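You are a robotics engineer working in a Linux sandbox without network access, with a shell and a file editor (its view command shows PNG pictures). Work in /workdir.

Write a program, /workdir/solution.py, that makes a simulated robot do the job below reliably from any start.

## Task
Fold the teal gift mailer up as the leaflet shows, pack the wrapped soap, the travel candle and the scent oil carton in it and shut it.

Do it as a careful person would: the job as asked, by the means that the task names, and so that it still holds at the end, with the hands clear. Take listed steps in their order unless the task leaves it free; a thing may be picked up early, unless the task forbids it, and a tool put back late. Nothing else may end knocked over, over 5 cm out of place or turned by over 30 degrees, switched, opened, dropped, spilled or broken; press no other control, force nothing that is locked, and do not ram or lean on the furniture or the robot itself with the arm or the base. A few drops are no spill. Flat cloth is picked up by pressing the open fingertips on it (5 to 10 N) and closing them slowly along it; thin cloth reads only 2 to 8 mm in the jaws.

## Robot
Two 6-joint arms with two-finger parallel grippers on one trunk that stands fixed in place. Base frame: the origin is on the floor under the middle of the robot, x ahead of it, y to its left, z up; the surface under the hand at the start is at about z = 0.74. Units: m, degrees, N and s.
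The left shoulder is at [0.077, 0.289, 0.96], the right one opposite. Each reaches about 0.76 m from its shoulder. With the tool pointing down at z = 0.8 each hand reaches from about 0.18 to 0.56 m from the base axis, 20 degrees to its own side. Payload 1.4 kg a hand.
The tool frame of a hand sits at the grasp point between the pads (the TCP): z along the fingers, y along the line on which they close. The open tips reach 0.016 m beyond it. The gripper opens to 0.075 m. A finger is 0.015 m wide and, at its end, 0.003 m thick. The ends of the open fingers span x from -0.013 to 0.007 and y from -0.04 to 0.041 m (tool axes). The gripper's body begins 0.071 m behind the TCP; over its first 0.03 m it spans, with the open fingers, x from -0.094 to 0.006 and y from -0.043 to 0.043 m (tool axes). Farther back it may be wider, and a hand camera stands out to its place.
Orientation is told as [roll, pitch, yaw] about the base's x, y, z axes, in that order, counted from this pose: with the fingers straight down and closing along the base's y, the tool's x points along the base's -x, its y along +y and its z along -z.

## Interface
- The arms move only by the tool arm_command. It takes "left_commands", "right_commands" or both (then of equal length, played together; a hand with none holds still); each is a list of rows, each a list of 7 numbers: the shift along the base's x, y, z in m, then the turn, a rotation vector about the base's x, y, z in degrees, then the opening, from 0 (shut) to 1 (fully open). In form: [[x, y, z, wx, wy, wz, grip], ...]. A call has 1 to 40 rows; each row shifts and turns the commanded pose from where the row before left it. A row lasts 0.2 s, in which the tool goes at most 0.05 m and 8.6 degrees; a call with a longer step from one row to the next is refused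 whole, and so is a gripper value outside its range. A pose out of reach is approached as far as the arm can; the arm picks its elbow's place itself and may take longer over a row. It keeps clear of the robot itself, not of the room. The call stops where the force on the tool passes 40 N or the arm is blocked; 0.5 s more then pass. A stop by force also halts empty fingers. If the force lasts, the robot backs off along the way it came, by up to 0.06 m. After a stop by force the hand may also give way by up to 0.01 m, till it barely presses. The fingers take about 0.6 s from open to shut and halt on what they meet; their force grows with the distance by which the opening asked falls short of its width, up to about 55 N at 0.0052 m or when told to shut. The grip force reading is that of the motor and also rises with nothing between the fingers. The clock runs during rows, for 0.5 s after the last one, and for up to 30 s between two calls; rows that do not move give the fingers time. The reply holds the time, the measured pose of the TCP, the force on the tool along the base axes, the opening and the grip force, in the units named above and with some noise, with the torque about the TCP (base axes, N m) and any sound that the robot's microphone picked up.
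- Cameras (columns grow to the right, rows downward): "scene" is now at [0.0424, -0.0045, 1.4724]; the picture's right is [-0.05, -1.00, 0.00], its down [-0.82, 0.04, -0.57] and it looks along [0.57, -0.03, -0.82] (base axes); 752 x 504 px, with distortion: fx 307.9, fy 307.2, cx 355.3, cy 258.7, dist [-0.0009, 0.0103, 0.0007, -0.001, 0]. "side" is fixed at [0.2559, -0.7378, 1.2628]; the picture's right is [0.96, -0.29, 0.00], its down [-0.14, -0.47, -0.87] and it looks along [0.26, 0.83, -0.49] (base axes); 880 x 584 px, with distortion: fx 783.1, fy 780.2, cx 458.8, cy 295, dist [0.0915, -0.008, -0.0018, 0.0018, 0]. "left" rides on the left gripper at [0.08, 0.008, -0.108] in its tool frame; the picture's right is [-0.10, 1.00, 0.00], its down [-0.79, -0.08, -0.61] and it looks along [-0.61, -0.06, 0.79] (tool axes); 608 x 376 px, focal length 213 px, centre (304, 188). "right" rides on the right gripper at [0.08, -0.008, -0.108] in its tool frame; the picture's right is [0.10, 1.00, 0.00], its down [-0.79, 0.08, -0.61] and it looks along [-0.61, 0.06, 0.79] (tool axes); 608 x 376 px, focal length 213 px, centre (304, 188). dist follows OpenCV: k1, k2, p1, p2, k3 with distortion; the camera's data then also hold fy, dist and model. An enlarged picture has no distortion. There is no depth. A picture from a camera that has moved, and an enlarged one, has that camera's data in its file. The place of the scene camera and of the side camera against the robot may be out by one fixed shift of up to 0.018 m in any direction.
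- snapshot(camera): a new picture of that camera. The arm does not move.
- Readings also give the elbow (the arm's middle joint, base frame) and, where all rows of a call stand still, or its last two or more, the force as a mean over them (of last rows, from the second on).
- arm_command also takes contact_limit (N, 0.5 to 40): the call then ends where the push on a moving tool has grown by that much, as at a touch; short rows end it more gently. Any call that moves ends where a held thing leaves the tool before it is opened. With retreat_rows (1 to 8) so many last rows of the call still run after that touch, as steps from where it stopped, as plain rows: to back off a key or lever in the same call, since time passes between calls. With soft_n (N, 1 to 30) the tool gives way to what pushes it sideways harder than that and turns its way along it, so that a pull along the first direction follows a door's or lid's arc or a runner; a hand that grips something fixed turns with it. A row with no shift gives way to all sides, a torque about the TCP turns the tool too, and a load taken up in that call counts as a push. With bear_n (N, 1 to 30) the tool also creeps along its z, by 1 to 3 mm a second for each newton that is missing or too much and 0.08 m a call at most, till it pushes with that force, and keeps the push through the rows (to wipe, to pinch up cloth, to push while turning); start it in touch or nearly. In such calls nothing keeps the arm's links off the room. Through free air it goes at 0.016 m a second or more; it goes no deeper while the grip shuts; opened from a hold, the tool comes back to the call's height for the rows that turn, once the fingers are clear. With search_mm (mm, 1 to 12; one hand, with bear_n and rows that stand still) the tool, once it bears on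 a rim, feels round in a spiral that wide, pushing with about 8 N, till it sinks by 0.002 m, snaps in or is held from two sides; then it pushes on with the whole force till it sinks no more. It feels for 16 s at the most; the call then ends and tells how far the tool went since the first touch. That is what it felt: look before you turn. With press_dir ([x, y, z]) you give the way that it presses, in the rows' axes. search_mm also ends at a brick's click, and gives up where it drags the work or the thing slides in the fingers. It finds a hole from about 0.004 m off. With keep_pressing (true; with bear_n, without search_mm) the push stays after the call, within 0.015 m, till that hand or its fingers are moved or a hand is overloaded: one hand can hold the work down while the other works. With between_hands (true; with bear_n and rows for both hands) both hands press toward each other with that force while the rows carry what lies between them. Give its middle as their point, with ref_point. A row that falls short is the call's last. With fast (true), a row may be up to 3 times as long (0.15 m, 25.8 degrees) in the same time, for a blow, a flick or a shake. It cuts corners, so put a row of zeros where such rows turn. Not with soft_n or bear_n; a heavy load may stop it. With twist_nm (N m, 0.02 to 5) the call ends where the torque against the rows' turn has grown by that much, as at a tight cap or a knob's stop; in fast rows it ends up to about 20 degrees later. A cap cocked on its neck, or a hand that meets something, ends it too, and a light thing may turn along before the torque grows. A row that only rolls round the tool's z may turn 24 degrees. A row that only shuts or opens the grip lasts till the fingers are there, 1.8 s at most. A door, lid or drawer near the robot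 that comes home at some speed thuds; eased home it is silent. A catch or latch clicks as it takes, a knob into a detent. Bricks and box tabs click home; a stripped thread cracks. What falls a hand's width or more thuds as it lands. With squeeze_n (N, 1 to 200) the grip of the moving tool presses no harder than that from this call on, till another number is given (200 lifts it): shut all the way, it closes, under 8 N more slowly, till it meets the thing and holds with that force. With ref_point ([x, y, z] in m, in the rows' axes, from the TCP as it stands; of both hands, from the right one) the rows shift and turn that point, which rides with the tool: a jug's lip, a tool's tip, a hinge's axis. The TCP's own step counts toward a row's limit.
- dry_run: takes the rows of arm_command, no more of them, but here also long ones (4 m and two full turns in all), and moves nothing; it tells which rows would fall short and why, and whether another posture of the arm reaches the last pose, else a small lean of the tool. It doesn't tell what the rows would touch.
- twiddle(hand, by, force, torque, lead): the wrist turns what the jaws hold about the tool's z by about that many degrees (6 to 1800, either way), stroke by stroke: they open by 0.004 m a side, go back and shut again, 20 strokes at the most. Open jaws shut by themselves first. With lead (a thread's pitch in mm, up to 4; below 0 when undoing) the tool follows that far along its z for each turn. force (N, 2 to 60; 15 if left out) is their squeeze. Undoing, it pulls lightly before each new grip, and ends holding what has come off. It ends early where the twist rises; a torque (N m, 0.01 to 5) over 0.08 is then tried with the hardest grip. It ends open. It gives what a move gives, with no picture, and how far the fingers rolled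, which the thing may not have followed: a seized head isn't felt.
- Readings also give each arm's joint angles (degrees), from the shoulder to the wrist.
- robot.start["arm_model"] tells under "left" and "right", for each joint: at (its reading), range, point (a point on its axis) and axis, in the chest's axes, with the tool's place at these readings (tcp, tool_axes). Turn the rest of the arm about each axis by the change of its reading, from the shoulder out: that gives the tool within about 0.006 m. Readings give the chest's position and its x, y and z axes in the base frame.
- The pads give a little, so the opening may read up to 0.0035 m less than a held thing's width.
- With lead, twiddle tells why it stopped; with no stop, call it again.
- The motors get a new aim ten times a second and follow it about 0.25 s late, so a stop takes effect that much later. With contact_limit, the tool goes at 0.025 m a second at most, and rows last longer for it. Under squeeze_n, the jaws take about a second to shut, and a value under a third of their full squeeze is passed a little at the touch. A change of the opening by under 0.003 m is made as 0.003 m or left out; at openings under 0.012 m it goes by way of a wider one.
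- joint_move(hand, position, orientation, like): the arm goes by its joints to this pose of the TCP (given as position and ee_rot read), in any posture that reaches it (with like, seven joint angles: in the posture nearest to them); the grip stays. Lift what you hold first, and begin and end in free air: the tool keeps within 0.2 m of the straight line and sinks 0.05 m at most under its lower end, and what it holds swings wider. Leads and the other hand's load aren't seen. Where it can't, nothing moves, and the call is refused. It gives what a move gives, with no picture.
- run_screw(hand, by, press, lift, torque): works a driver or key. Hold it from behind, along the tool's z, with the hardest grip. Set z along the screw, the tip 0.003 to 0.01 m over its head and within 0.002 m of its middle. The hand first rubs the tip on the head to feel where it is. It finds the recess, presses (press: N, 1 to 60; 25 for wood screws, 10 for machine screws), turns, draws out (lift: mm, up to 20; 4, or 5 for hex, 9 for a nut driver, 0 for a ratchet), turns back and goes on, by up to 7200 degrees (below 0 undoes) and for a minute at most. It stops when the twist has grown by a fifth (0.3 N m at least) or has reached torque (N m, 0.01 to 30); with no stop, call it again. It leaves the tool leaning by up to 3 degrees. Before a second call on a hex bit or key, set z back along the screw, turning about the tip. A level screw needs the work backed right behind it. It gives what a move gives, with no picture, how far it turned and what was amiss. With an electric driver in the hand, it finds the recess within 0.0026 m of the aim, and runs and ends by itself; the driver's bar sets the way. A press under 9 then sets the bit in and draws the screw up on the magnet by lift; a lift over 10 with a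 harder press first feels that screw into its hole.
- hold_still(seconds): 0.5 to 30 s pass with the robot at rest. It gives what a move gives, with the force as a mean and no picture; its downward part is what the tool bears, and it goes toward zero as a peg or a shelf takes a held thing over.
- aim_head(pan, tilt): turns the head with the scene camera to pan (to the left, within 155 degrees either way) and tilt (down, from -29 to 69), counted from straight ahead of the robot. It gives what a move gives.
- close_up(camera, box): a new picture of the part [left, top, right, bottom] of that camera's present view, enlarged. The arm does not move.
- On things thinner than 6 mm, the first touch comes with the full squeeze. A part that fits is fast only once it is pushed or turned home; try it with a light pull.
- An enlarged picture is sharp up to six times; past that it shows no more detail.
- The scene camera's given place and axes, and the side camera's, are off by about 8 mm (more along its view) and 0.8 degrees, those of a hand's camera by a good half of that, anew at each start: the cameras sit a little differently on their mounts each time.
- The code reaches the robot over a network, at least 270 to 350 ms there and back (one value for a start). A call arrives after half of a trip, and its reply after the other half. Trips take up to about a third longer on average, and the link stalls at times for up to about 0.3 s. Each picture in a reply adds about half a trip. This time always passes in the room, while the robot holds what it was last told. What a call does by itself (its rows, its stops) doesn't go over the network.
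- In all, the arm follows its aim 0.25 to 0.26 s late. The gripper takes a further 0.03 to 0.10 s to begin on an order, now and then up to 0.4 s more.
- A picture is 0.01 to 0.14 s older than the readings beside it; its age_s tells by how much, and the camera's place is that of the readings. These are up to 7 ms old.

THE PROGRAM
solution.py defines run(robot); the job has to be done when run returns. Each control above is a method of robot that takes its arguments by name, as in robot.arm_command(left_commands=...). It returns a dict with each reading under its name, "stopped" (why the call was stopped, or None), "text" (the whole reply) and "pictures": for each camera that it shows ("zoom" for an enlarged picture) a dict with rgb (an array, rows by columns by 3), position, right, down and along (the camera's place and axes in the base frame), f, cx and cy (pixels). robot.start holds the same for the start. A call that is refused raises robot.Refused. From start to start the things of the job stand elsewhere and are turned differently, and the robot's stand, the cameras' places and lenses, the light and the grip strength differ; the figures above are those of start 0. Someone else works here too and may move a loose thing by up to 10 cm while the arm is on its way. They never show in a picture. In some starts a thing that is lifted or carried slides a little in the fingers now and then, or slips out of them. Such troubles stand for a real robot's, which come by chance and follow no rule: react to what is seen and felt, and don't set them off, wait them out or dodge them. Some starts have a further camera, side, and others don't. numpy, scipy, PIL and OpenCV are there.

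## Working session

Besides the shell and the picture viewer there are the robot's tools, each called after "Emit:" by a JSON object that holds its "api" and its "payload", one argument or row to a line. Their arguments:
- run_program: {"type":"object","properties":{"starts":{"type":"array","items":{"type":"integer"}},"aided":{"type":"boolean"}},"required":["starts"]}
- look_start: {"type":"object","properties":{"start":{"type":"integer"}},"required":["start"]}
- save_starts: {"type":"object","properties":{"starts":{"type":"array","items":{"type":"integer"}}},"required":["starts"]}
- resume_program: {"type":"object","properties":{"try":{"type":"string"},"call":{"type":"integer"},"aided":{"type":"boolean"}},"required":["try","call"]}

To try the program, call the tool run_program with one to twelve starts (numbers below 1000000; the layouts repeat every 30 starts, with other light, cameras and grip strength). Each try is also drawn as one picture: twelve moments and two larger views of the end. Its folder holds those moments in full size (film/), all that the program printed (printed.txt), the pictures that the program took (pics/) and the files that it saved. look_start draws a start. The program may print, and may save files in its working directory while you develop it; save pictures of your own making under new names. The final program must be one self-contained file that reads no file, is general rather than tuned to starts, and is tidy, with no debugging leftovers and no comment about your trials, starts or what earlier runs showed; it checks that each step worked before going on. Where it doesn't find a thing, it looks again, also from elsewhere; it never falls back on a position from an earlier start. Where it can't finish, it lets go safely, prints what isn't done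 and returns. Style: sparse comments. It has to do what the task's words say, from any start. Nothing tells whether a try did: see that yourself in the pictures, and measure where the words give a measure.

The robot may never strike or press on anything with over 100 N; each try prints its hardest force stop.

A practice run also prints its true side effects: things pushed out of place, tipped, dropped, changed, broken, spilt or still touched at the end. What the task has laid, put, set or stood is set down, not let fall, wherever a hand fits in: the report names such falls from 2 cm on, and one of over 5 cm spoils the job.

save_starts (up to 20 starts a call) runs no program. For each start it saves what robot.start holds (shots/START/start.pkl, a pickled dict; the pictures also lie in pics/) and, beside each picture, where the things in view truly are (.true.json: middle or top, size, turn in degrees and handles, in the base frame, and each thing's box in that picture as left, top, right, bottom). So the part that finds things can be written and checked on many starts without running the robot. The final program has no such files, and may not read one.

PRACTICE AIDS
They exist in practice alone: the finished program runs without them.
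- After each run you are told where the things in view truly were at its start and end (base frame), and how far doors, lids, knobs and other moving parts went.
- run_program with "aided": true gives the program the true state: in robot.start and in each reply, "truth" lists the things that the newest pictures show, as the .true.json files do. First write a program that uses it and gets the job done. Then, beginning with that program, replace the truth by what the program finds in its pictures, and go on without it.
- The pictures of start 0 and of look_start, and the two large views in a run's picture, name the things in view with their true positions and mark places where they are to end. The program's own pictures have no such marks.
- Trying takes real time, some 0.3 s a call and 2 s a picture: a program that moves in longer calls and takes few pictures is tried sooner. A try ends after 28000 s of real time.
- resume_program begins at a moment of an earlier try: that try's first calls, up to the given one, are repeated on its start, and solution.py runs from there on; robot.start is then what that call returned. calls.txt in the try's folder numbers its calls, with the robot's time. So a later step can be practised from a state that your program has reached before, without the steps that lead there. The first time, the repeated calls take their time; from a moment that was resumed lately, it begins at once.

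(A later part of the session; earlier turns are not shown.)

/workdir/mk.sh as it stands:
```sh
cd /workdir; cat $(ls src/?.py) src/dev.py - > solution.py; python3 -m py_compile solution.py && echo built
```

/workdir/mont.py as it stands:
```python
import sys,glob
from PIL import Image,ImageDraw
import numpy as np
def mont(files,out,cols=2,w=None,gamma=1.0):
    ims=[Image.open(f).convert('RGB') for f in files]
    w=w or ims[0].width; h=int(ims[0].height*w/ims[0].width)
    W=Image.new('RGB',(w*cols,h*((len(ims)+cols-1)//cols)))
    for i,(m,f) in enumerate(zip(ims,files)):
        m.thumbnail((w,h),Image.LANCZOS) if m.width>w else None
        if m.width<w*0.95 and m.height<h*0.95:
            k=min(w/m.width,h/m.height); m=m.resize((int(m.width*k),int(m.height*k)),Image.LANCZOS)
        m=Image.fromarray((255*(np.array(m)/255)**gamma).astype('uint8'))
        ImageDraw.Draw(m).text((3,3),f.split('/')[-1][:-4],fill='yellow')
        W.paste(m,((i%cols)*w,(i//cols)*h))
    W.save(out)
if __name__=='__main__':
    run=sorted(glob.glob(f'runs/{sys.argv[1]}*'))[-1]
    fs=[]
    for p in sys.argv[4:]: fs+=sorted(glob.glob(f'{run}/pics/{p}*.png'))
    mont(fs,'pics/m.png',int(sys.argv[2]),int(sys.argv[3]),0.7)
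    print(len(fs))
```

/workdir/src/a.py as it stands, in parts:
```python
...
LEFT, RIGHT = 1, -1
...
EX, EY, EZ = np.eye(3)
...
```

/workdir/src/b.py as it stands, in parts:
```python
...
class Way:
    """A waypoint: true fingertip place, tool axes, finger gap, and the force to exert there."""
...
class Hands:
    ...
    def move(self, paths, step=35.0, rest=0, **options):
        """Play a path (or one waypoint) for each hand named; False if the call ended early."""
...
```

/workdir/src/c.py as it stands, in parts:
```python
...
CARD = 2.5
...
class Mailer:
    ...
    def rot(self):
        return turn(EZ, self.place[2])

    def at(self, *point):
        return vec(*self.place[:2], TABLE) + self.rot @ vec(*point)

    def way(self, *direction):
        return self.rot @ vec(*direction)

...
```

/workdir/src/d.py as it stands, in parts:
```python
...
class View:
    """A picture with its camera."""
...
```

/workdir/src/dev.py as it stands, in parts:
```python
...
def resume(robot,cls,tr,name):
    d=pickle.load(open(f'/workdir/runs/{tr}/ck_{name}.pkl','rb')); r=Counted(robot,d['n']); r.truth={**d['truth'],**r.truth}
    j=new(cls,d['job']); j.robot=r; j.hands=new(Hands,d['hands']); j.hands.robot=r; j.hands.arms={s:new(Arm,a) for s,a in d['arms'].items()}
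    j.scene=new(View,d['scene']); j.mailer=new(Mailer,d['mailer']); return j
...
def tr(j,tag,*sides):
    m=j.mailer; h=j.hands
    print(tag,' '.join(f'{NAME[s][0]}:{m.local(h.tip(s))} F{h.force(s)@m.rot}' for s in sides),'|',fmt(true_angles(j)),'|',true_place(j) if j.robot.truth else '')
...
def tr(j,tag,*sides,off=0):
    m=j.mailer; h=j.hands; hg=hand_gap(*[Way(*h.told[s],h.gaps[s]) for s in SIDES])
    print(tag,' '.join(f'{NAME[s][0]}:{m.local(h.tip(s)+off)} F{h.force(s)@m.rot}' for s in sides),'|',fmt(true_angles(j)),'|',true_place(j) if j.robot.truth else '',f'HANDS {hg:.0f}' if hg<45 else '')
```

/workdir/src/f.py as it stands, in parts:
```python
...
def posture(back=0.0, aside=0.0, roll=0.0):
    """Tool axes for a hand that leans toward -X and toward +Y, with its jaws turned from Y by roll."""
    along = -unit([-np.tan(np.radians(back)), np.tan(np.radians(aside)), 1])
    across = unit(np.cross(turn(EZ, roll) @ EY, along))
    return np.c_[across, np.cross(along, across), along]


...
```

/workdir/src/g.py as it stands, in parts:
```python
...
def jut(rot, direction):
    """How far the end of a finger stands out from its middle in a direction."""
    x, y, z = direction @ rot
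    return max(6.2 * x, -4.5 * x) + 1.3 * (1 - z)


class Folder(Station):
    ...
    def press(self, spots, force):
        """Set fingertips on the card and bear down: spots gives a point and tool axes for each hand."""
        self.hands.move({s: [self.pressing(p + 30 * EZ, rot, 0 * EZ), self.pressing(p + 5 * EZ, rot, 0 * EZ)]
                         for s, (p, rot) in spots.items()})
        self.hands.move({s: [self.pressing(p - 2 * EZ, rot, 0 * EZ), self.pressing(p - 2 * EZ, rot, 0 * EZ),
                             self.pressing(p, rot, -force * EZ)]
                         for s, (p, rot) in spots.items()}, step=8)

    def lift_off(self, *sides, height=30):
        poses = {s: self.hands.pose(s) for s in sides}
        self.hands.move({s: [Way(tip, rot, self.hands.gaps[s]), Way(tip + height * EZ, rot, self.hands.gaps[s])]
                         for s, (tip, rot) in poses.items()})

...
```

Emit:
{"api": "resume_program", "payload": {
  "try": "019_start0",
  "call": 40,
  "aided": true
}}

```text
start 0: the program ran to its end; ended at 158 s after 39 calls; force stops 0; side effects: gift mailer is still touched; picture: runs/022_start0/film.png
truly, at the start (base frame, m): teal gift mailer middle [0.413, 0.13, 0.741], turned -81.0 degrees; wrapped soap middle [0.474, -0.154, 0.759], turned 101.0 degrees; teal gift mailer inside top [0.417, 0.131, 0.743], turned -81.0 degrees; travel candle middle [0.385, -0.163, 0.761], turned 98.0 degrees; scent oil carton middle [0.302, -0.182, 0.761], turned 93.0 degrees; teal gift mailer front wall middle [0.332, 0.117, 0.741], turned to 0.0 degrees (shut 90.0, open 0.0); teal gift mailer left front ear middle [0.316, 0.23, 0.741], turned to -0.0 degrees (shut 90.0, open 0.0); teal gift mailer right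 front ear middle [0.351, 0.005, 0.741], turned to -0.0 degrees (shut 90.0, open 0.0); teal gift mailer left outer wall middle [0.394, 0.249, 0.741], turned to -0.0 degrees (shut 90.0, open 0.0); teal gift mailer right outer wall middle [0.431, 0.01, 0.741], turned to -0.0 degrees (shut 90.0, open 0.0); teal gift mailer left wall top middle [0.389, 0.28, 0.741], turned to 0.0 degrees (shut 90.0, open 0.0); gift goods board middle [0.385, -0.167, 0.744], turned 98.0 degrees; teal gift mailer back wall middle [0.493, 0.143, 0.741], turned to -0.0 degrees (shut 90.0, open 0.0); teal gift mailer right wall top middle [0.436, -0.02, 0.741], turned to 0.0 degrees (shut 90.0, open 0.0); teal gift mailer left inner wall middle [0.385, 0.31, 0.741], turned to 0.0 degrees (shut 90.0, open 0.0); teal gift mailer left back ear middle [0.474, 0.254, 0.741], turned to 0.0 degrees (shut 90.0, open 0.0)
truly, at the end (base frame, m): teal gift mailer middle [0.399, 0.168, 0.741], turned -84.0 degrees; wrapped soap middle [0.474, -0.154, 0.759], turned 101.0 degrees; teal gift mailer inside top [0.403, 0.168, 0.743], turned -84.0 degrees; travel candle middle [0.385, -0.163, 0.761], turned 98.0 degrees; scent oil carton middle [0.302, -0.182, 0.761], turned 93.0 degrees; teal gift mailer right outer wall middle [0.411, 0.047, 0.742], turned to 0.0 degrees (shut 90.0, open 0.0); teal gift mailer left front ear middle [0.308, 0.273, 0.742], turned to 0.0 degrees (shut 90.0, open 0.0); teal gift mailer right back ear middle [0.49, 0.063, 0.742], turned to 0.0 degrees (shut 90.0, open 0.0); teal gift mailer back wall middle [0.48, 0.176, 0.742], turned to 0.0 degrees (shut 90.0, open 0.0); teal gift mailer right wall top middle [0.414, 0.017, 0.742], turned to -0.1 degrees (shut 90.0, open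 0.0); teal gift mailer front wall middle [0.318, 0.16, 0.742], turned to 0.0 degrees (shut 90.0, open 0.0); teal gift mailer right front ear middle [0.331, 0.047, 0.742], turned to 0.0 degrees (shut 90.0, open 0.0); teal gift mailer right inner wall middle [0.417, -0.013, 0.742], turned to 0.1 degrees (shut 90.0, open 0.0); teal gift mailer left outer wall middle [0.387, 0.288, 0.742], turned to 0.0 degrees (shut 90.0, open 0.0); teal gift mailer right lid wing middle [0.571, 0.083, 0.742], turned to 0.0 degrees (shut 90.0, open 0.0); teal gift mailer lid middle [0.56, 0.184, 0.742], turned to -0.0 degrees (shut 90.0, open 0.0)
truly, parts that move: teal gift mailer front wall turns from 90 (shut) to 0 (open) degrees: 0 at the start, 0 to 0 on the way, 0 at the end; teal gift mailer left front ear turns from 90 (shut) to 0 (open) degrees: -0 at the start, -0 to -0 on the way, 0 at the end; teal gift mailer right front ear turns from 90 (shut) to 0 (open) degrees: -0 at the start, -0 to -0 on the way, 0 at the end; teal gift mailer left outer wall turns from 90 (shut) to 0 (open) degrees: -0 at the start, -0 to -0 on the way, 0 at the end; teal gift mailer right outer wall turns from 90 (shut) to 0 (open) degrees: -0 at the start, -0 to -0 on the way, 0 at the end; teal gift mailer left wall top turns from 90 (shut) to 0 (open) degrees: 0 at the start, 0 to 0.1 on the way, 0.1 at the end; teal gift mailer back wall turns from 90 (shut) to 0 (open) degrees: -0 at the start, -0 to -0 on the way, 0 at the end; teal gift mailer right wall top turns from 90 (shut) to 0 (open) degrees: 0 at the start, -0.1 to 0 on the way, -0.1 at the end
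hold r:[ 18.1 -52.7  -0.2] F[  0.2   0.8 -23.8] |  | [399. 168.   6.] 
--- 20 20 -80 0 3 0 margin 7 -110.29932887204406
land l:[-2.6 59.6  1.1] F[  6.6  -2.9 -17.1] |  | [399. 168.   6.] 
push l:[ 2.2 61.   2.1] F[ 4.9 -1.4 -8.3] |  | [399. 168.   6.] 
up l:[41.1 48.1 44.4] F[ 1.8 -0.4 -2.4] |  | [399. 168.   6.] 
off l:[-21.7  59.9  34.1] F[-1.3  0.7  3.6] |  | [399. 168.   6.] 
look [408.1 188.5   6.6] 0.6 185
--- 20 20 -80 30 3 0 margin 10 -110.29932887204406
land l:[-3.3 60.3  1.2] F[  5.3  -2.4 -13.8] |  | [399. 168.   6.] 
push l:[ 3.  60.8  2. ] F[ 3.4 -0.6 -4.4] |  | [399. 168.   6.] 
up l:[41.6 48.8 45. ] F[ 1.  -0.1 -1.6] |  | [399. 168.   6.] 
off l:[-21.7  60.2  35.8] F[ 1.1 -0.5 -2.6] |  | [399. 168.   6.] 
look [408.1 188.5   6.6] 0.5 172
--- 10 20 -80 0 4 0 margin 16 -110.51573831324117
land l:[-3.3 60.3  0.6] F[ 2.  -1.7 -8.6] |  | [399. 168.   6.] 
push l:[ 2.9 60.7  1.2] F[ 3.6 -0.5 -2.8] |  | [399. 168.   6.] 
up l:[49.8 46.4 45.3] F[ 2.  -0.6 -4.2] |  | [399. 168.   6.] 
off l:[-22.7  61.3  35.2] F[ 0.2 -0.4 -1.2] |  | [399. 168.   6.] 
look [408.2 188.5   6.5] 0.5 167
--- 20 20 -80 0 4 1 margin 7 -110.29932887204406
land l:[-2.4 60.7  1.1] F[  6.4  -3.  -17.2] |  | [399. 168.   6.] 
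push l:[ 3.  61.3  1.7] F[ 3.8 -0.6 -3.6] |  | [399. 168.   6.] 
up l:[48.8 47.4 48.9] F[ 0.5  0.4 -0.3] |  | [399. 168.   6.] 
off l:[-21.9  61.8  35.4] F[ 1.  -0.6 -2.4] |  | [399. 168.   6.] 
look [408.4 188.6   6.5] 0.6 187
--- 20 20 -80 30 4 1 margin 10 -110.29932887204406
land l:[-2.5 61.   1.2] F[  5.4  -2.4 -13.9] |  | [399. 168.   6.] 
push l:[-0.5 63.1  1.4] F[ 6.8 -1.5 -9.5] |  | [399. 168.   6.] 
up l:[48.5 48.9 49.3] F[ 2.1 -0.4 -2.6] |  | [399. 168.   6.] 
off l:[-20.8  62.7  35.2] F[ 0.2 -0.2 -0.3] |  | [399. 168.   6.] 
look [408.4 188.6   6.5] 0.5 174
--- 30 20 -80 30 4 1 margin 2 -110.09032853258486
land l:[-2.4 60.3  1.4] F[  8.1  -2.5 -15.1] |  | [399. 168.   6.] 
push l:[-0.4 62.4  1.7] F[  9.1  -1.8 -12.1] |  | [399. 168.   6.] 
up l:[43.6 48.4 53.5] F[ 6.7 -1.5 -7.8] |  | [399. 168.   6.] 
off l:[-23.4  62.3  33.9] F[ 0.1 -0.1  0.3] |  | [399. 168.   6.] 
look [408.4 188.6   6.5] 0.6 200
```

```bash
cd /workdir; sh mk.sh <<'E'
def run(robot):
    j=resume(robot,Folder,'019_start0','held'); h=j.hands; m=j.mailer
    j.lift_off(RIGHT); j.press({RIGHT:(m.at(25,-45,CARD),m.rot@posture(5,-40,90))},24); tr(j,'hold',RIGHT)
    def pic():
        p=j.robot.close_up(camera='left',box=[254,120,354,200])
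        c=View(j.robot.start['pictures']['side']) if 0 else None
    for (b,a,r,gap,F) in ((10,20,-80,0,3),):
        R=m.rot@posture(b,a,r); low=np.sign(-R[2,1])*R[:,1]*(gap/2+1)*(gap>0)
        X=-108.7-jut(R,m.way(1,0,0))
        W=lambda x,z,f:Way(m.at(X+x,60,z)+jut(R,-EZ)*EZ-low,R,gap,m.way(*f)); off=low-jut(R,-EZ)*EZ-m.way(X,0,0)
        h.move({LEFT:[W(-8,25,(0,0,0)),W(-8,6,(0,0,0))]},rest=2); tr(j,'above',LEFT,off=off); pic()
        for z in (4,2,1,0,-1):
            h.move({LEFT:W(-8,z,(0,0,0))},step=3,rest=1); tr(j,f'z{z}',LEFT,off=off)
        pic()
        for x in (-4,0,4,8,12,16):
            h.move({LEFT:W(x,0,(0,0,0))},step=3,rest=1); tr(j,f'x{x}',LEFT,off=off); pic()
        for z in (1,2,3,4,6):
            h.move({LEFT:W(16,z,(0,0,0))},step=3,rest=1); tr(j,f'z{z}',LEFT,off=off); pic()
E
```

```text
built
```

Emit:
{"api": "resume_program", "payload": {
  "try": "019_start0",
  "call": 40,
  "aided": true
}}

```text
start 0: the program ran to its end; ended at 131 s after 33 calls; force stops 0; side effects: gift mailer is still touched; gift mailer front is still touched; picture: runs/023_start0/film.png
truly, at the start (base frame, m): teal gift mailer middle [0.413, 0.13, 0.741], turned -81.0 degrees; wrapped soap middle [0.474, -0.154, 0.759], turned 101.0 degrees; teal gift mailer inside top [0.417, 0.131, 0.743], turned -81.0 degrees; travel candle middle [0.385, -0.163, 0.761], turned 98.0 degrees; scent oil carton middle [0.302, -0.182, 0.761], turned 93.0 degrees; teal gift mailer front wall middle [0.332, 0.117, 0.741], turned to 0.0 degrees (shut 90.0, open 0.0); teal gift mailer left front ear middle [0.316, 0.23, 0.741], turned to -0.0 degrees (shut 90.0, open 0.0); teal gift mailer right front ear middle [0.351, 0.005, 0.741],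 turned to -0.0 degrees (shut 90.0, open 0.0); teal gift mailer left outer wall middle [0.394, 0.249, 0.741], turned to -0.0 degrees (shut 90.0, open 0.0); teal gift mailer right outer wall middle [0.431, 0.01, 0.741], turned to -0.0 degrees (shut 90.0, open 0.0); teal gift mailer left wall top middle [0.389, 0.28, 0.741], turned to 0.0 degrees (shut 90.0, open 0.0); gift goods board middle [0.385, -0.167, 0.744], turned 98.0 degrees; teal gift mailer back wall middle [0.493, 0.143, 0.741], turned to -0.0 degrees (shut 90.0, open 0.0); teal gift mailer right wall top middle [0.436, -0.02, 0.741], turned to 0.0 degrees (shut 90.0, open 0.0); teal gift mailer left inner wall middle [0.385, 0.31, 0.741], turned to 0.0 degrees (shut 90.0, open 0.0); teal gift mailer left back ear middle [0.474, 0.254, 0.741], turned to 0.0 degrees (shut 90.0, open 0.0)
truly, at the end (base frame, m): teal gift mailer middle [0.399, 0.168, 0.741], turned -84.0 degrees; wrapped soap middle [0.474, -0.154, 0.759], turned 101.0 degrees; teal gift mailer inside top [0.403, 0.169, 0.743], turned -84.0 degrees; travel candle middle [0.385, -0.163, 0.761], turned 98.0 degrees; scent oil carton middle [0.302, -0.182, 0.761], turned 93.0 degrees; teal gift mailer left front ear middle [0.308, 0.273, 0.742], turned to 0.0 degrees (shut 90.0, open 0.0); teal gift mailer right outer wall middle [0.411, 0.048, 0.742], turned to 0.0 degrees (shut 90.0, open 0.0); teal gift mailer front wall middle [0.318, 0.16, 0.741], turned to -0.0 degrees (shut 90.0, open 0.0); teal gift mailer right back ear middle [0.49, 0.064, 0.742], turned to 0.0 degrees (shut 90.0, open 0.0); teal gift mailer back wall middle [0.48, 0.177, 0.742], turned to 0.0 degrees (shut 90.0, open 0.0); teal gift mailer right wall top middle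 [0.415, 0.017, 0.742], turned to -0.1 degrees (shut 90.0, open 0.0); teal gift mailer right front ear middle [0.331, 0.047, 0.742], turned to 0.0 degrees (shut 90.0, open 0.0); teal gift mailer left outer wall middle [0.387, 0.289, 0.742], turned to 0.0 degrees (shut 90.0, open 0.0); teal gift mailer right inner wall middle [0.418, -0.013, 0.742], turned to 0.1 degrees (shut 90.0, open 0.0); teal gift mailer left wall top middle [0.383, 0.32, 0.742], turned to 0.1 degrees (shut 90.0, open 0.0); teal gift mailer right lid wing middle [0.571, 0.084, 0.742], turned to 0.0 degrees (shut 90.0, open 0.0)
truly, parts that move: teal gift mailer front wall turns from 90 (shut) to 0 (open) degrees: 0 at the start, 0 to 0 on the way, -0 at the end; teal gift mailer left front ear turns from 90 (shut) to 0 (open) degrees: -0 at the start, -0 to -0 on the way, 0 at the end; teal gift mailer right front ear turns from 90 (shut) to 0 (open) degrees: -0 at the start, -0 to -0 on the way, 0 at the end; teal gift mailer left outer wall turns from 90 (shut) to 0 (open) degrees: -0 at the start, -0 to -0 on the way, 0 at the end; teal gift mailer right outer wall turns from 90 (shut) to 0 (open) degrees: -0 at the start, -0 to -0 on the way, 0 at the end; teal gift mailer left wall top turns from 90 (shut) to 0 (open) degrees: 0 at the start, 0 to 0.1 on the way, 0.1 at the end; teal gift mailer back wall turns from 90 (shut) to 0 (open) degrees: -0 at the start, -0 to -0 on the way, 0 at the end; teal gift mailer right wall top turns from 90 (shut) to 0 (open) degrees: 0 at the start, -0.1 to 0 on the way, -0.1 at the end
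hold r:[ 18.5 -51.6   0.3] F[  0.1   0.6 -23.7] |  | [399. 168.   6.] 
above l:[-8.3 59.4  7.1] F[ 0.3 -0.4 -2.8] |  | [399. 168.   6.] 
z4 l:[-9.3 60.   4.7] F[ 0.5 -0.5 -2.7] |  | [399. 168.   6.] 
z2 l:[-9.1 59.8  2.7] F[ 0.6 -0.5 -2.9] |  | [399. 168.   6.] 
z1 l:[-8.6 59.2  1.2] F[ 0.1 -0.1 -0.6] |  | [399. 168.   6.] 
z0 l:[-8.5 59.2  0.8] F[ 0.5 -0.5 -2.5] |  | [399. 168.   6.] 
z-1 l:[-8.3 59.9  0.8] F[ 1.4 -1.2 -6.3] |  | [399. 168.   6.] 
x-4 l:[-8.  60.6  0.8] F[ 1.3 -1.1 -5.4] |  | [399. 168.   6.] 
x0 l:[-5.1 60.2  1.2] F[ 1.6 -1.  -6.4] |  | [399. 168.   6.] 
x4 l:[-4.5 60.4  0.6] F[ 2.3 -0.9 -7.1] |  | [399. 168.   6.] 
x8 l:[-4.2 60.7  0.5] F[ 3.  -1.2 -9. ] |  | [399. 168.   6.] 
x12 l:[-4.  61.   0.4] F[  3.7  -1.4 -10.7] |  | [399. 168.   6.] 
x16 l:[-3.8 61.5  0.2] F[  4.2  -1.4 -11.9] |  | [399. 168.   6.] 
z1 l:[-3.8 61.5  0.3] F[ 3.8 -1.  -9.6] |  | [399. 168.   6.] 
z2 l:[ 2.1 60.9  1.5] F[ 2.9 -0.8 -7.1] |  | [399. 168.   6.] 
z3 l:[ 2.2 61.1  1.6] F[ 2.4 -0.4 -4.7] |  | [399. 168.   6.] 
z4 l:[ 2.2 61.2  1.8] F[ 2.  -0.  -2.8] |  | [399. 168.   6.] 
z6 l:[ 2.5 61.   2.4] F[1.2 0.7 1.1] |  | [399. 168.   6.]
```

```bash
cd /workdir; ls runs/023_start0/pics | head -40; python3 mont.py 023 4 400 '*zoom.png'
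```

```text
053_zoom.json
053_zoom.png
059_zoom.json
059_zoom.png
066_zoom.json
066_zoom.png
069_zoom.json
069_zoom.png
071_zoom.json
071_zoom.png
073_zoom.json
073_zoom.png
076_zoom.json
076_zoom.png
078_zoom.json
078_zoom.png
080_zoom.json
080_zoom.png
083_zoom.json
083_zoom.png
085_zoom.json
085_zoom.png
087_zoom.json
087_zoom.png
090_zoom.json
090_zoom.png
092_zoom.json
092_zoom.pngTraceback (most recent call last):
  File "/workdir/mont.py", line 20, in <module>
    mont(fs,'pics/m.png',int(sys.argv[2]),int(sys.argv[3]),0.7)
    ~~~~^^^^^^^^^^^^^^^^^^^^^^^^^^^^^^^^^^^^^^^^^^^^^^^^^^^^^^^
  File "/workdir/mont.py", line 6, in mont
    w=w or ims[0].width; h=int(ims[0].height*w/ims[0].width)
                               ~~~^^^
IndexError: list index out of range
```

View /workdir/pics/m.png

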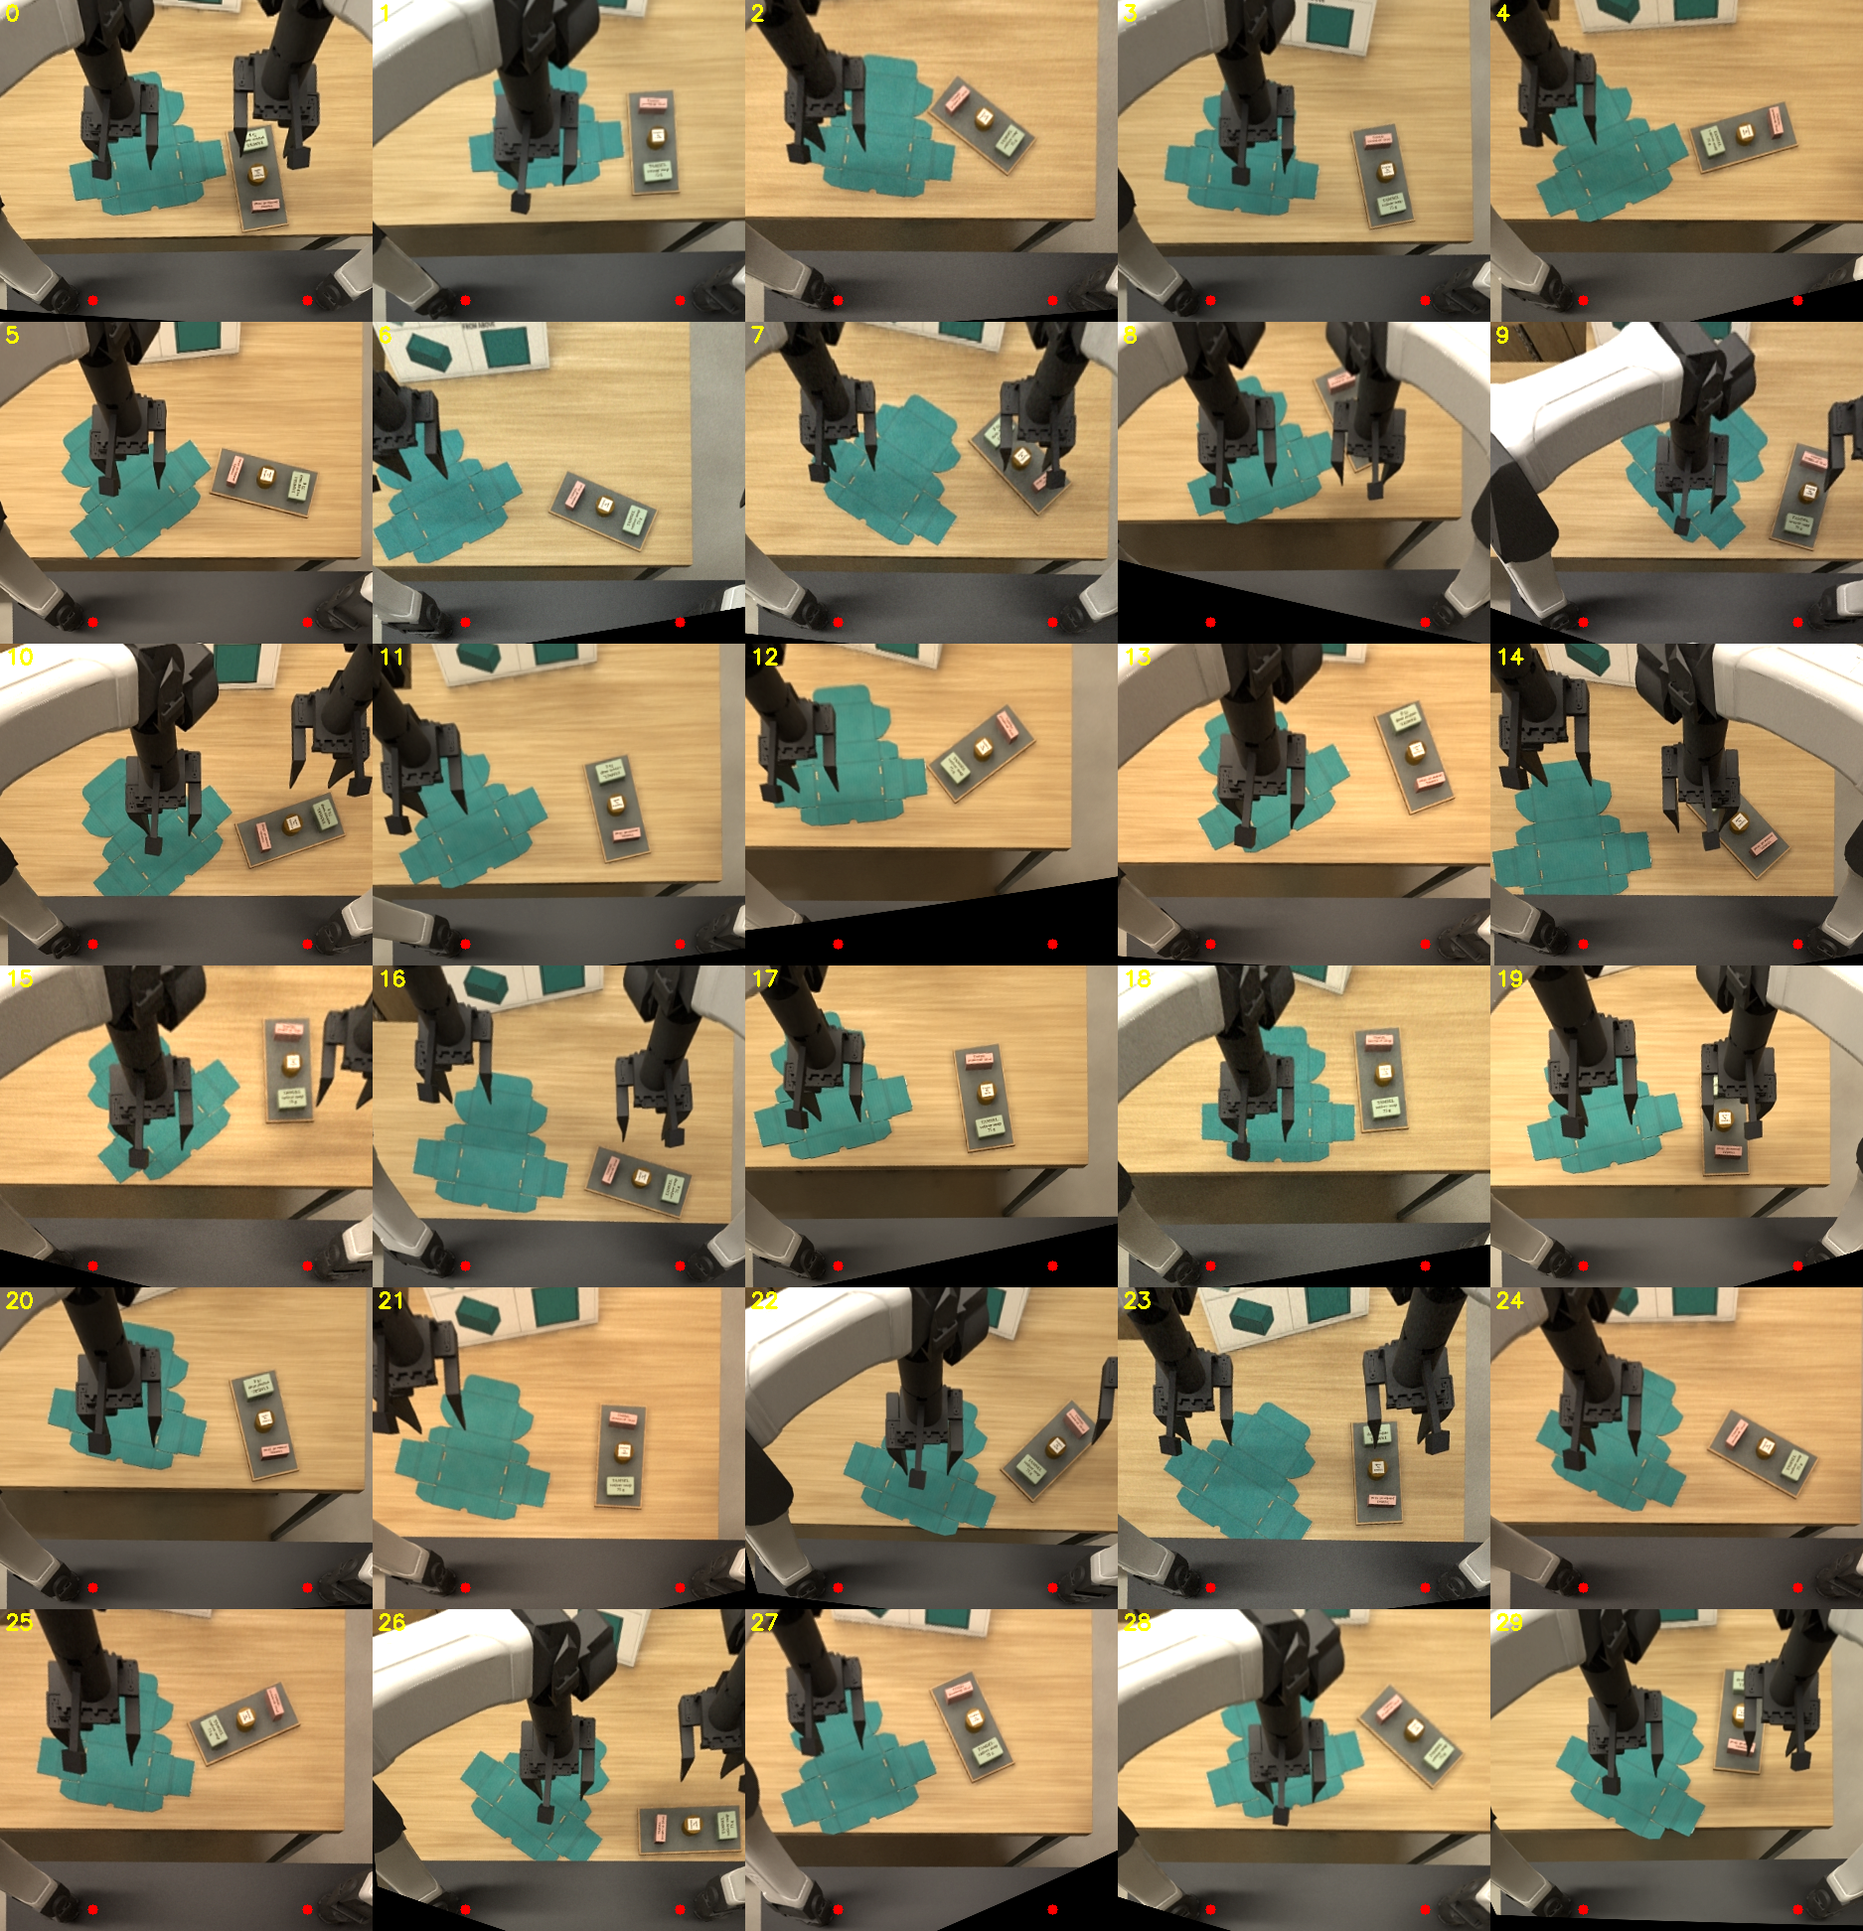

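```bash
cd /workdir; cat mont.py; cat last.sh; python3 mont.py 023 5 300 'pics/*zoom.png'
```

```text
import sys,glob
from PIL import Image,ImageDraw
import numpy as np
def mont(files,out,cols=2,w=None,gamma=1.0):
    ims=[Image.open(f).convert('RGB') for f in files]
    w=w or ims[0].width; h=int(ims[0].height*w/ims[0].width)
    W=Image.new('RGB',(w*cols,h*((len(ims)+cols-1)//cols)))
    for i,(m,f) in enumerate(zip(ims,files)):
        m.thumbnail((w,h),Image.LANCZOS) if m.width>w else None
        if m.width<w*0.95 and m.height<h*0.95:
            k=min(w/m.width,h/m.height); m=m.resize((int(m.width*k),int(m.height*k)),Image.LANCZOS)
        m=Image.fromarray((255*(np.array(m)/255)**gamma).astype('uint8'))
        ImageDraw.Draw(m).text((3,3),f.split('/')[-1][:-4],fill='yellow')
        W.paste(m,((i%cols)*w,(i//cols)*h))
    W.save(out)
if __name__=='__main__':
    run=sorted(glob.glob(f'runs/{sys.argv[1]}*'))[-1]
    fs=[]
    for p in sys.argv[4:]: fs+=sorted(glob.glob(f'{run}/pics/{p}*.png'))
    mont(fs,'pics/m.png',int(sys.argv[2]),int(sys.argv[3]),0.7)
    print(len(fs))
r=$(ls -d runs/* | tail -1); n=$1; shift; ls $r/pics/*zoom.png | tail -$n | xargs python3 -c "
import sys,mont; f=sys.argv[1:]; mont.mont(f,'pics/m.png',min(len(f),${1:-3}),${2:-500},0.7)"Traceback (most recent call last):
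  File "/workdir/mont.py", line 20, in <module>
    mont(fs,'pics/m.png',int(sys.argv[2]),int(sys.argv[3]),0.7)
    ~~~~^^^^^^^^^^^^^^^^^^^^^^^^^^^^^^^^^^^^^^^^^^^^^^^^^^^^^^^
  File "/workdir/mont.py", line 6, in mont
    w=w or ims[0].width; h=int(ims[0].height*w/ims[0].width)
                               ~~~^^^
IndexError: list index out of range
```

```bash
cd /workdir; python3 mont.py 023 5 300 '*zoom'
```

```text
14
```

View /workdir/pics/m.png

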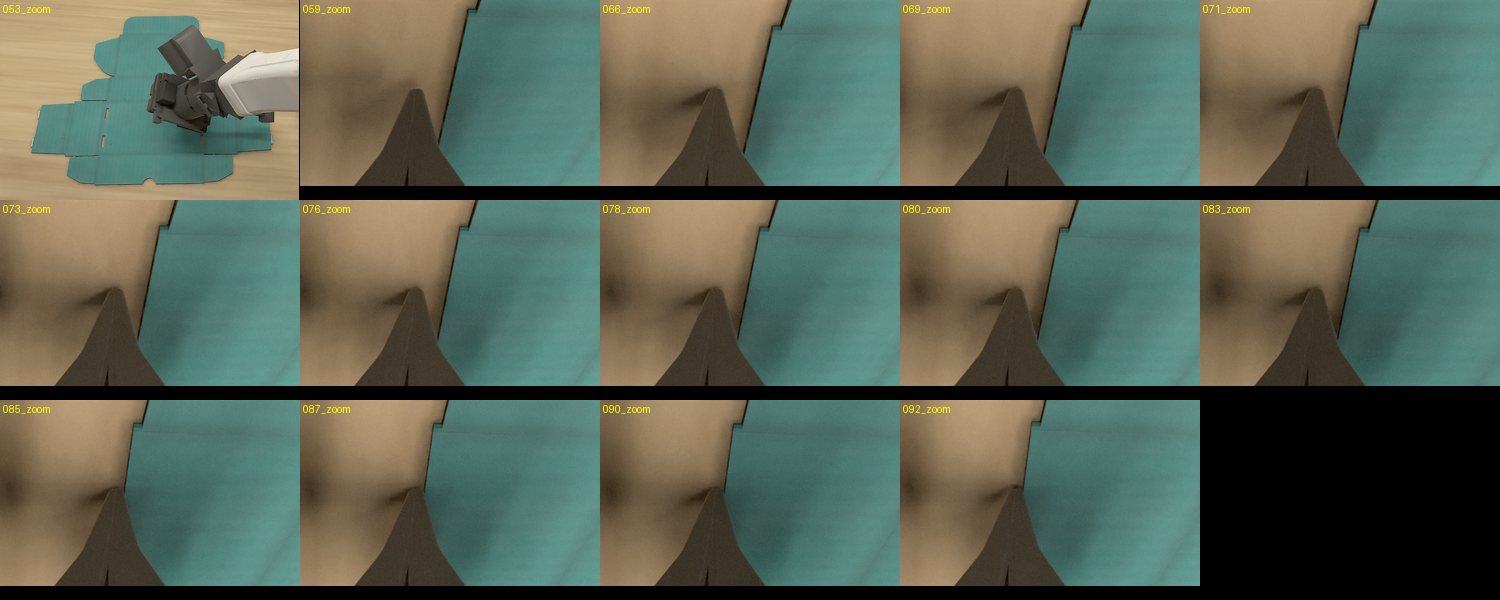

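```bash
cd /workdir; ls runs/015_start18 runs/010_start0; for r in 007 008 009 010; do echo == $r; head -c 1800 runs/${r}_start0/printed.txt; done
```

```text
runs/010_start0:
calls.txt
film
film.png
log.pkl
pics
printed.txt
solution.py

runs/015_start18:
calls.txt
film
film.png
log.pkl
pics
printed.txt
solution.py
== 007
above t=6.1 l p=[401.2 209.9 776.3] err=[0.8 0.4 1.3] rerr=[ 0.1  0.  -0.1] F=[-1.0, 0.4, 1.5] gap=0.0749
above t=6.1 r p=[289.8  58.7 775.3] err=[-0.9 -1.3  0.8] rerr=[0.1 0.3 0. ] F=[0.0, -2.5, 0.6] gap=0.0
  ! ['stopped in row 6 (left hand): the force on the tool changed by as much as was asked; the commanded pose now li']
touch t=8.1 l p=[401.9 208.9 765.7] err=[ 1.5 -0.6 20.7] rerr=[ 0.  -0.1 -0.2] F=[0.8, -0.2, -0.6] gap=0.0749
press t=9.6 l p=[413.7 209.3 762.4] err=[11.8  0.4 14.7] rerr=[ 0.  -2.8  0.2] F=[-2.0, 0.5, 8.1] gap=0.0749
  ! ['stopped in row 7 (right hand): the force on the tool changed by as much as was asked; the commanded pose now l']
touch t=12.9 r p=[289.8  58.7 761.8] err=[-0.9 -1.3 17.3] rerr=[ 0.1  0.3 -0.1] F=[0.5, -0.3, 0.6] gap=0.0
tilt 25 z0 7.299075407413591
pushed t=16.5 r p=[315.9  64.6 761.5] err=[-3.4  0.1  3.7] rerr=[0.1 0.7 0.1] F=[-2.9, -2.4, 3.6] gap=0.0

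4 t=18.4 r p=[318.3  64.8 763.3] err=[-2.2  0.1 -2.5] rerr=[-0.   0.7  0.1] F=[-1.2, 0.0, -0.2] gap=0.0

8 t=20.1 r p=[320.4  63.9 764.9] err=[-1.3 -1.  -4.9] rerr=[-0.2  0.8 -0. ] F=[0.0, 0.1, 0.0] gap=0.0

16 t=21.9 r p=[322.2  63.7 772.6] err=[-1.9 -1.6 -5.2] rerr=[-0.3  0.7 -0. ] F=[0.1, -1.3, -1.2] gap=0.0

 [0.422 0.13  0.74 ]

  ! ["right hand out of reach, approached as far as the arm can: row 3 (row 3: the arm would meet the robot's body; "]
  ! ["right hand out of reach, approached as far as the arm can: row 4 (row 4: the arm would meet the robot's body; "]
touch t=27.4 r p=[285.8  60.1 772.9] err=[-0.4  0.8 31.6] rerr=[-0.2  3.5 -0.1] F=[-0.4, -0.7, 0.4] gap=0.0
tilt 45 z0 21.58629150101532
pushed t=31.0 r p=[313.1  62.6 769. ] err=[-1.7 -1.2  0.1] rerr=[-0.5  3.4 -0.1] F=[-0.9, -1.0, 1.2] gap=0.0

4 t=32.9 r p=[315.   62.  772.2] err=[-1.  -2.  -4.7] rerr=[-0.8  3.4 == 008
free t=9.3 l p=[329.6 400.9 804.4] err=[-1.4  2.  -0.7] rerr=[ 0.2  0.6 -0.2] F=[1.0, -0.2, 0.3] gap=0.0
free t=10.9 l p=[339.4 407.2 795.6] err=[-1.  -0.4  1.2] rerr=[0.4 0.  0.1] F=[0.0, -0.7, -0.4] gap=0.0
free t=12.8 l p=[310.8 398.1 788.7] err=[-0.6 -0.1 -1.3] rerr=[-0.4  0.3  0.2] F=[0.5, 0.1, 0.2] gap=0.0
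free t=14.5 l p=[333.9 407.7 799. ] err=[ 0.6 -0.6  0. ] rerr=[-0.1 -0.4 -0.1] F=[-1.9, 0.2, 0.1] gap=0.0
free t=16.2 l p=[336.7 399.4 793.9] err=[-0.5 -1.4 -0.2] rerr=[ 0.1 -0.2  0.1] F=[-1.0, -0.7, -0.2] gap=0.0
free t=17.9 l p=[320.9 398.  797.4] err=[-1.  -0.3 -1.3] rerr=[-0.1  0.2 -0. ] F=[1.1, -0.1, -0.2] gap=0.0
free t=19.5 l p=[324.4 398.5 804.7] err=[-0.4 -0.5 -1.6] rerr=[-0.3  0.4 -0.1] F=[0.8, 1.3, -0.1] gap=0.0
free t=21.2 l p=[341.2 405.9 801.6] err=[ 0.4 -0.4 -0.5] rerr=[ 0.1 -0.  -0.1] F=[1.3, 0.3, -0.1] gap=0.0
  ! ['stopped in row 9 (left hand): the force on the tool changed by as much as was asked; the commanded pose now li']
touch t=25.6 l p=[330.9 400.1 756.7] err=[ 0.9  0.1 11.7] rerr=[0.1 0.  0.3] F=[-0.1, 0.0, 0.4] gap=0.0
[0, 0, -5] t=27.4 l p=[331.1 400.5 755.4] err=[0.2 0.4 3.7] rerr=[ 0.1 -0.2  0.3] F=[0.0, -0.3, 4.0] gap=0.0
[0, 0, -10] t=29.3 l p=[331.4 400.4 754.9] err=[0.5 0.3 8.2] rerr=[ 0.2 -0.3  0.2] F=[0.3, 0.1, 6.8] gap=0.0
[0, 0, -15] t=31.2 l p=[331.4 400.5 754.5] err=[ 0.5  0.4 12.8] rerr=[ 0.2 -0.3  0.3] F=[-0.5, -0.7, 9.9] gap=0.0
[0, 0, -20] t=33.0 l p=[331.6 400.7 753.7] err=[ 0.7  0.6 17. ] rerr=[0.1 0.1 0.3] F=[-1.1, -0.4, 14.2] gap=0.0
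[5, 0, -20] t=35.0 l p=[332.1 400.3 753.6] err=[-3.8  0.2 16.9] rerr=[0.1 1.  0.3] F=[-1.7, 0.3, 13.1] gap=0.0
[10, 0, -20] t=36.9 l p=[332.4 399.9 753.4] err=[-8.5 -0.2 16.7] rerr=[0.1 2.1 0.3] F=[-1.0, 0.1, 13.8] gap=0.0
[20, 0, -20] t=39.0 l p=[333.4 399.4 753.1] err=[-17.5  -0.7  1== 009
l l:[-2.4 64.3  4. ] F[ 0.  -1.2 -5.1] 
l l:[-2.2 67.4  0.9] F[  0.2  -0.2 -18.3] 
25 r:[-129.   -53.     6.3] F[ 1.6  0.3 -4.4] 
at r:[-112.5  -52.3    6.4] F[ 2.   0.  -2.9] 
push r:[-107.1  -51.7    7.1] F[ 3.5 -0.1 -1.6] 
0 r:[-105.9  -51.2    7.5] F[ 3.7  0.  -0. ] 
0 r:[-85.2 -46.3  18.7] F[-0.2 -0.   0.9] 
3 r:[-84.8 -44.9  22.6] F[-0.2 -0.2  0.6] 
6 r:[-84.8 -45.4  24.8] F[-0.2 -0.1  0.7] 
12 r:[-84.7 -45.5  30.8] F[-0.1 -0.2  0.6] 
 [0.414 0.13  0.74 ]

10 r:[-129.   -51.5    4.8] F[ 0.7 -0.1 -3.6] 
at r:[-109.3  -48.9    5.6] F[ 1.1 -0.3 -2.3] 
push r:[-105.3  -48.3    5.4] F[ 3.5 -0.2 -1.8] 
0 r:[-104.3  -49.5    5.9] F[ 3.8 -0.  -0.4] 
0 r:[-103.6  -49.9    7.8] F[4.  0.1 0.5] fw=0
3 r:[-84.5 -48.   13.7] F[0.8 0.4 1.5] 
6 r:[-81.4 -44.4  21.8] F[ 0.7 -0.   0.3] 
12 r:[-79.7 -44.7  25.6] F[ 0.2 -0.1  1.1] 
 [0.414 0.131 0.74 ]

35 r:[-129.   -51.7    7.2] F[ 2.1  0.2 -4.7] 
at r:[-110.6  -50.3    7.7] F[ 2.1  0.1 -2.7] 
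push r:[-104.5  -51.8    8.4] F[ 4.6 -0.  -1. ] 
0 r:[-81.7 -47.5  22. ] F[ 0.4 -0.1  0.6] 
0 r:[-76.9 -46.7  27.8] F[0.1 0.2 0.4] 
3 r:[-76.2 -45.9  31.2] F[-0.2  0.   0.5] 
6 r:[-76.  -45.9  34.3] F[-0.3 -0.   0.5] 
12 r:[-75.5 -47.5  40.3] F[-0.2  0.1  0.3] 
 [0.415 0.131 0.74 ]


== 010
l l:[-1.6 78.3  0.7] F[  0.1  -0.1 -18.3] 
25 r:[-125.1  -62.6    6.1] F[ 1.2  0.2 -4. ] 
push r:[-105.2  -58.6    7. ] F[ 2.5 -0.1 -1.8] 
up r:[-85.  -55.2  26.4] F[-0.2 -0.1  1. ] 
 [0.413 0.13  0.74 ]

10 r:[-124.4  -60.1    4.6] F[ 0.5 -0.1 -3.3] 
push r:[-104.4  -59.7    5.3] F[ 2.6  0.1 -2. ] 
up r:[-85.9 -56.   21.8] F[0.9 0.1 0.4] fw=1
fw=1 [0.413 0.13  0.74 ]
fw=1
35 r:[-125.5  -61.5    7.6] F[ 2.6  0.5 -5. ] fw=1
push r:[-105.2  -59.1    8.5] F[ 2.2 -0.1 -1.4] fw=0
up r:[-88.9 -55.7  29.4] F[0.6 0.1 0.3] 
 [0.413 0.13  0.74 ]

20 r:[-126.1  -61.6    5.6] F[ 1.3  0.1 -4.1] 
push r:[-97.6 -58.9   7.8] F[ 4.1  0.  -1.2] 
up r:[-59.  -51.3  32.7] F[-0.2 -0.2  1. ] 
 [0.418 0.131 0.74 ]
```

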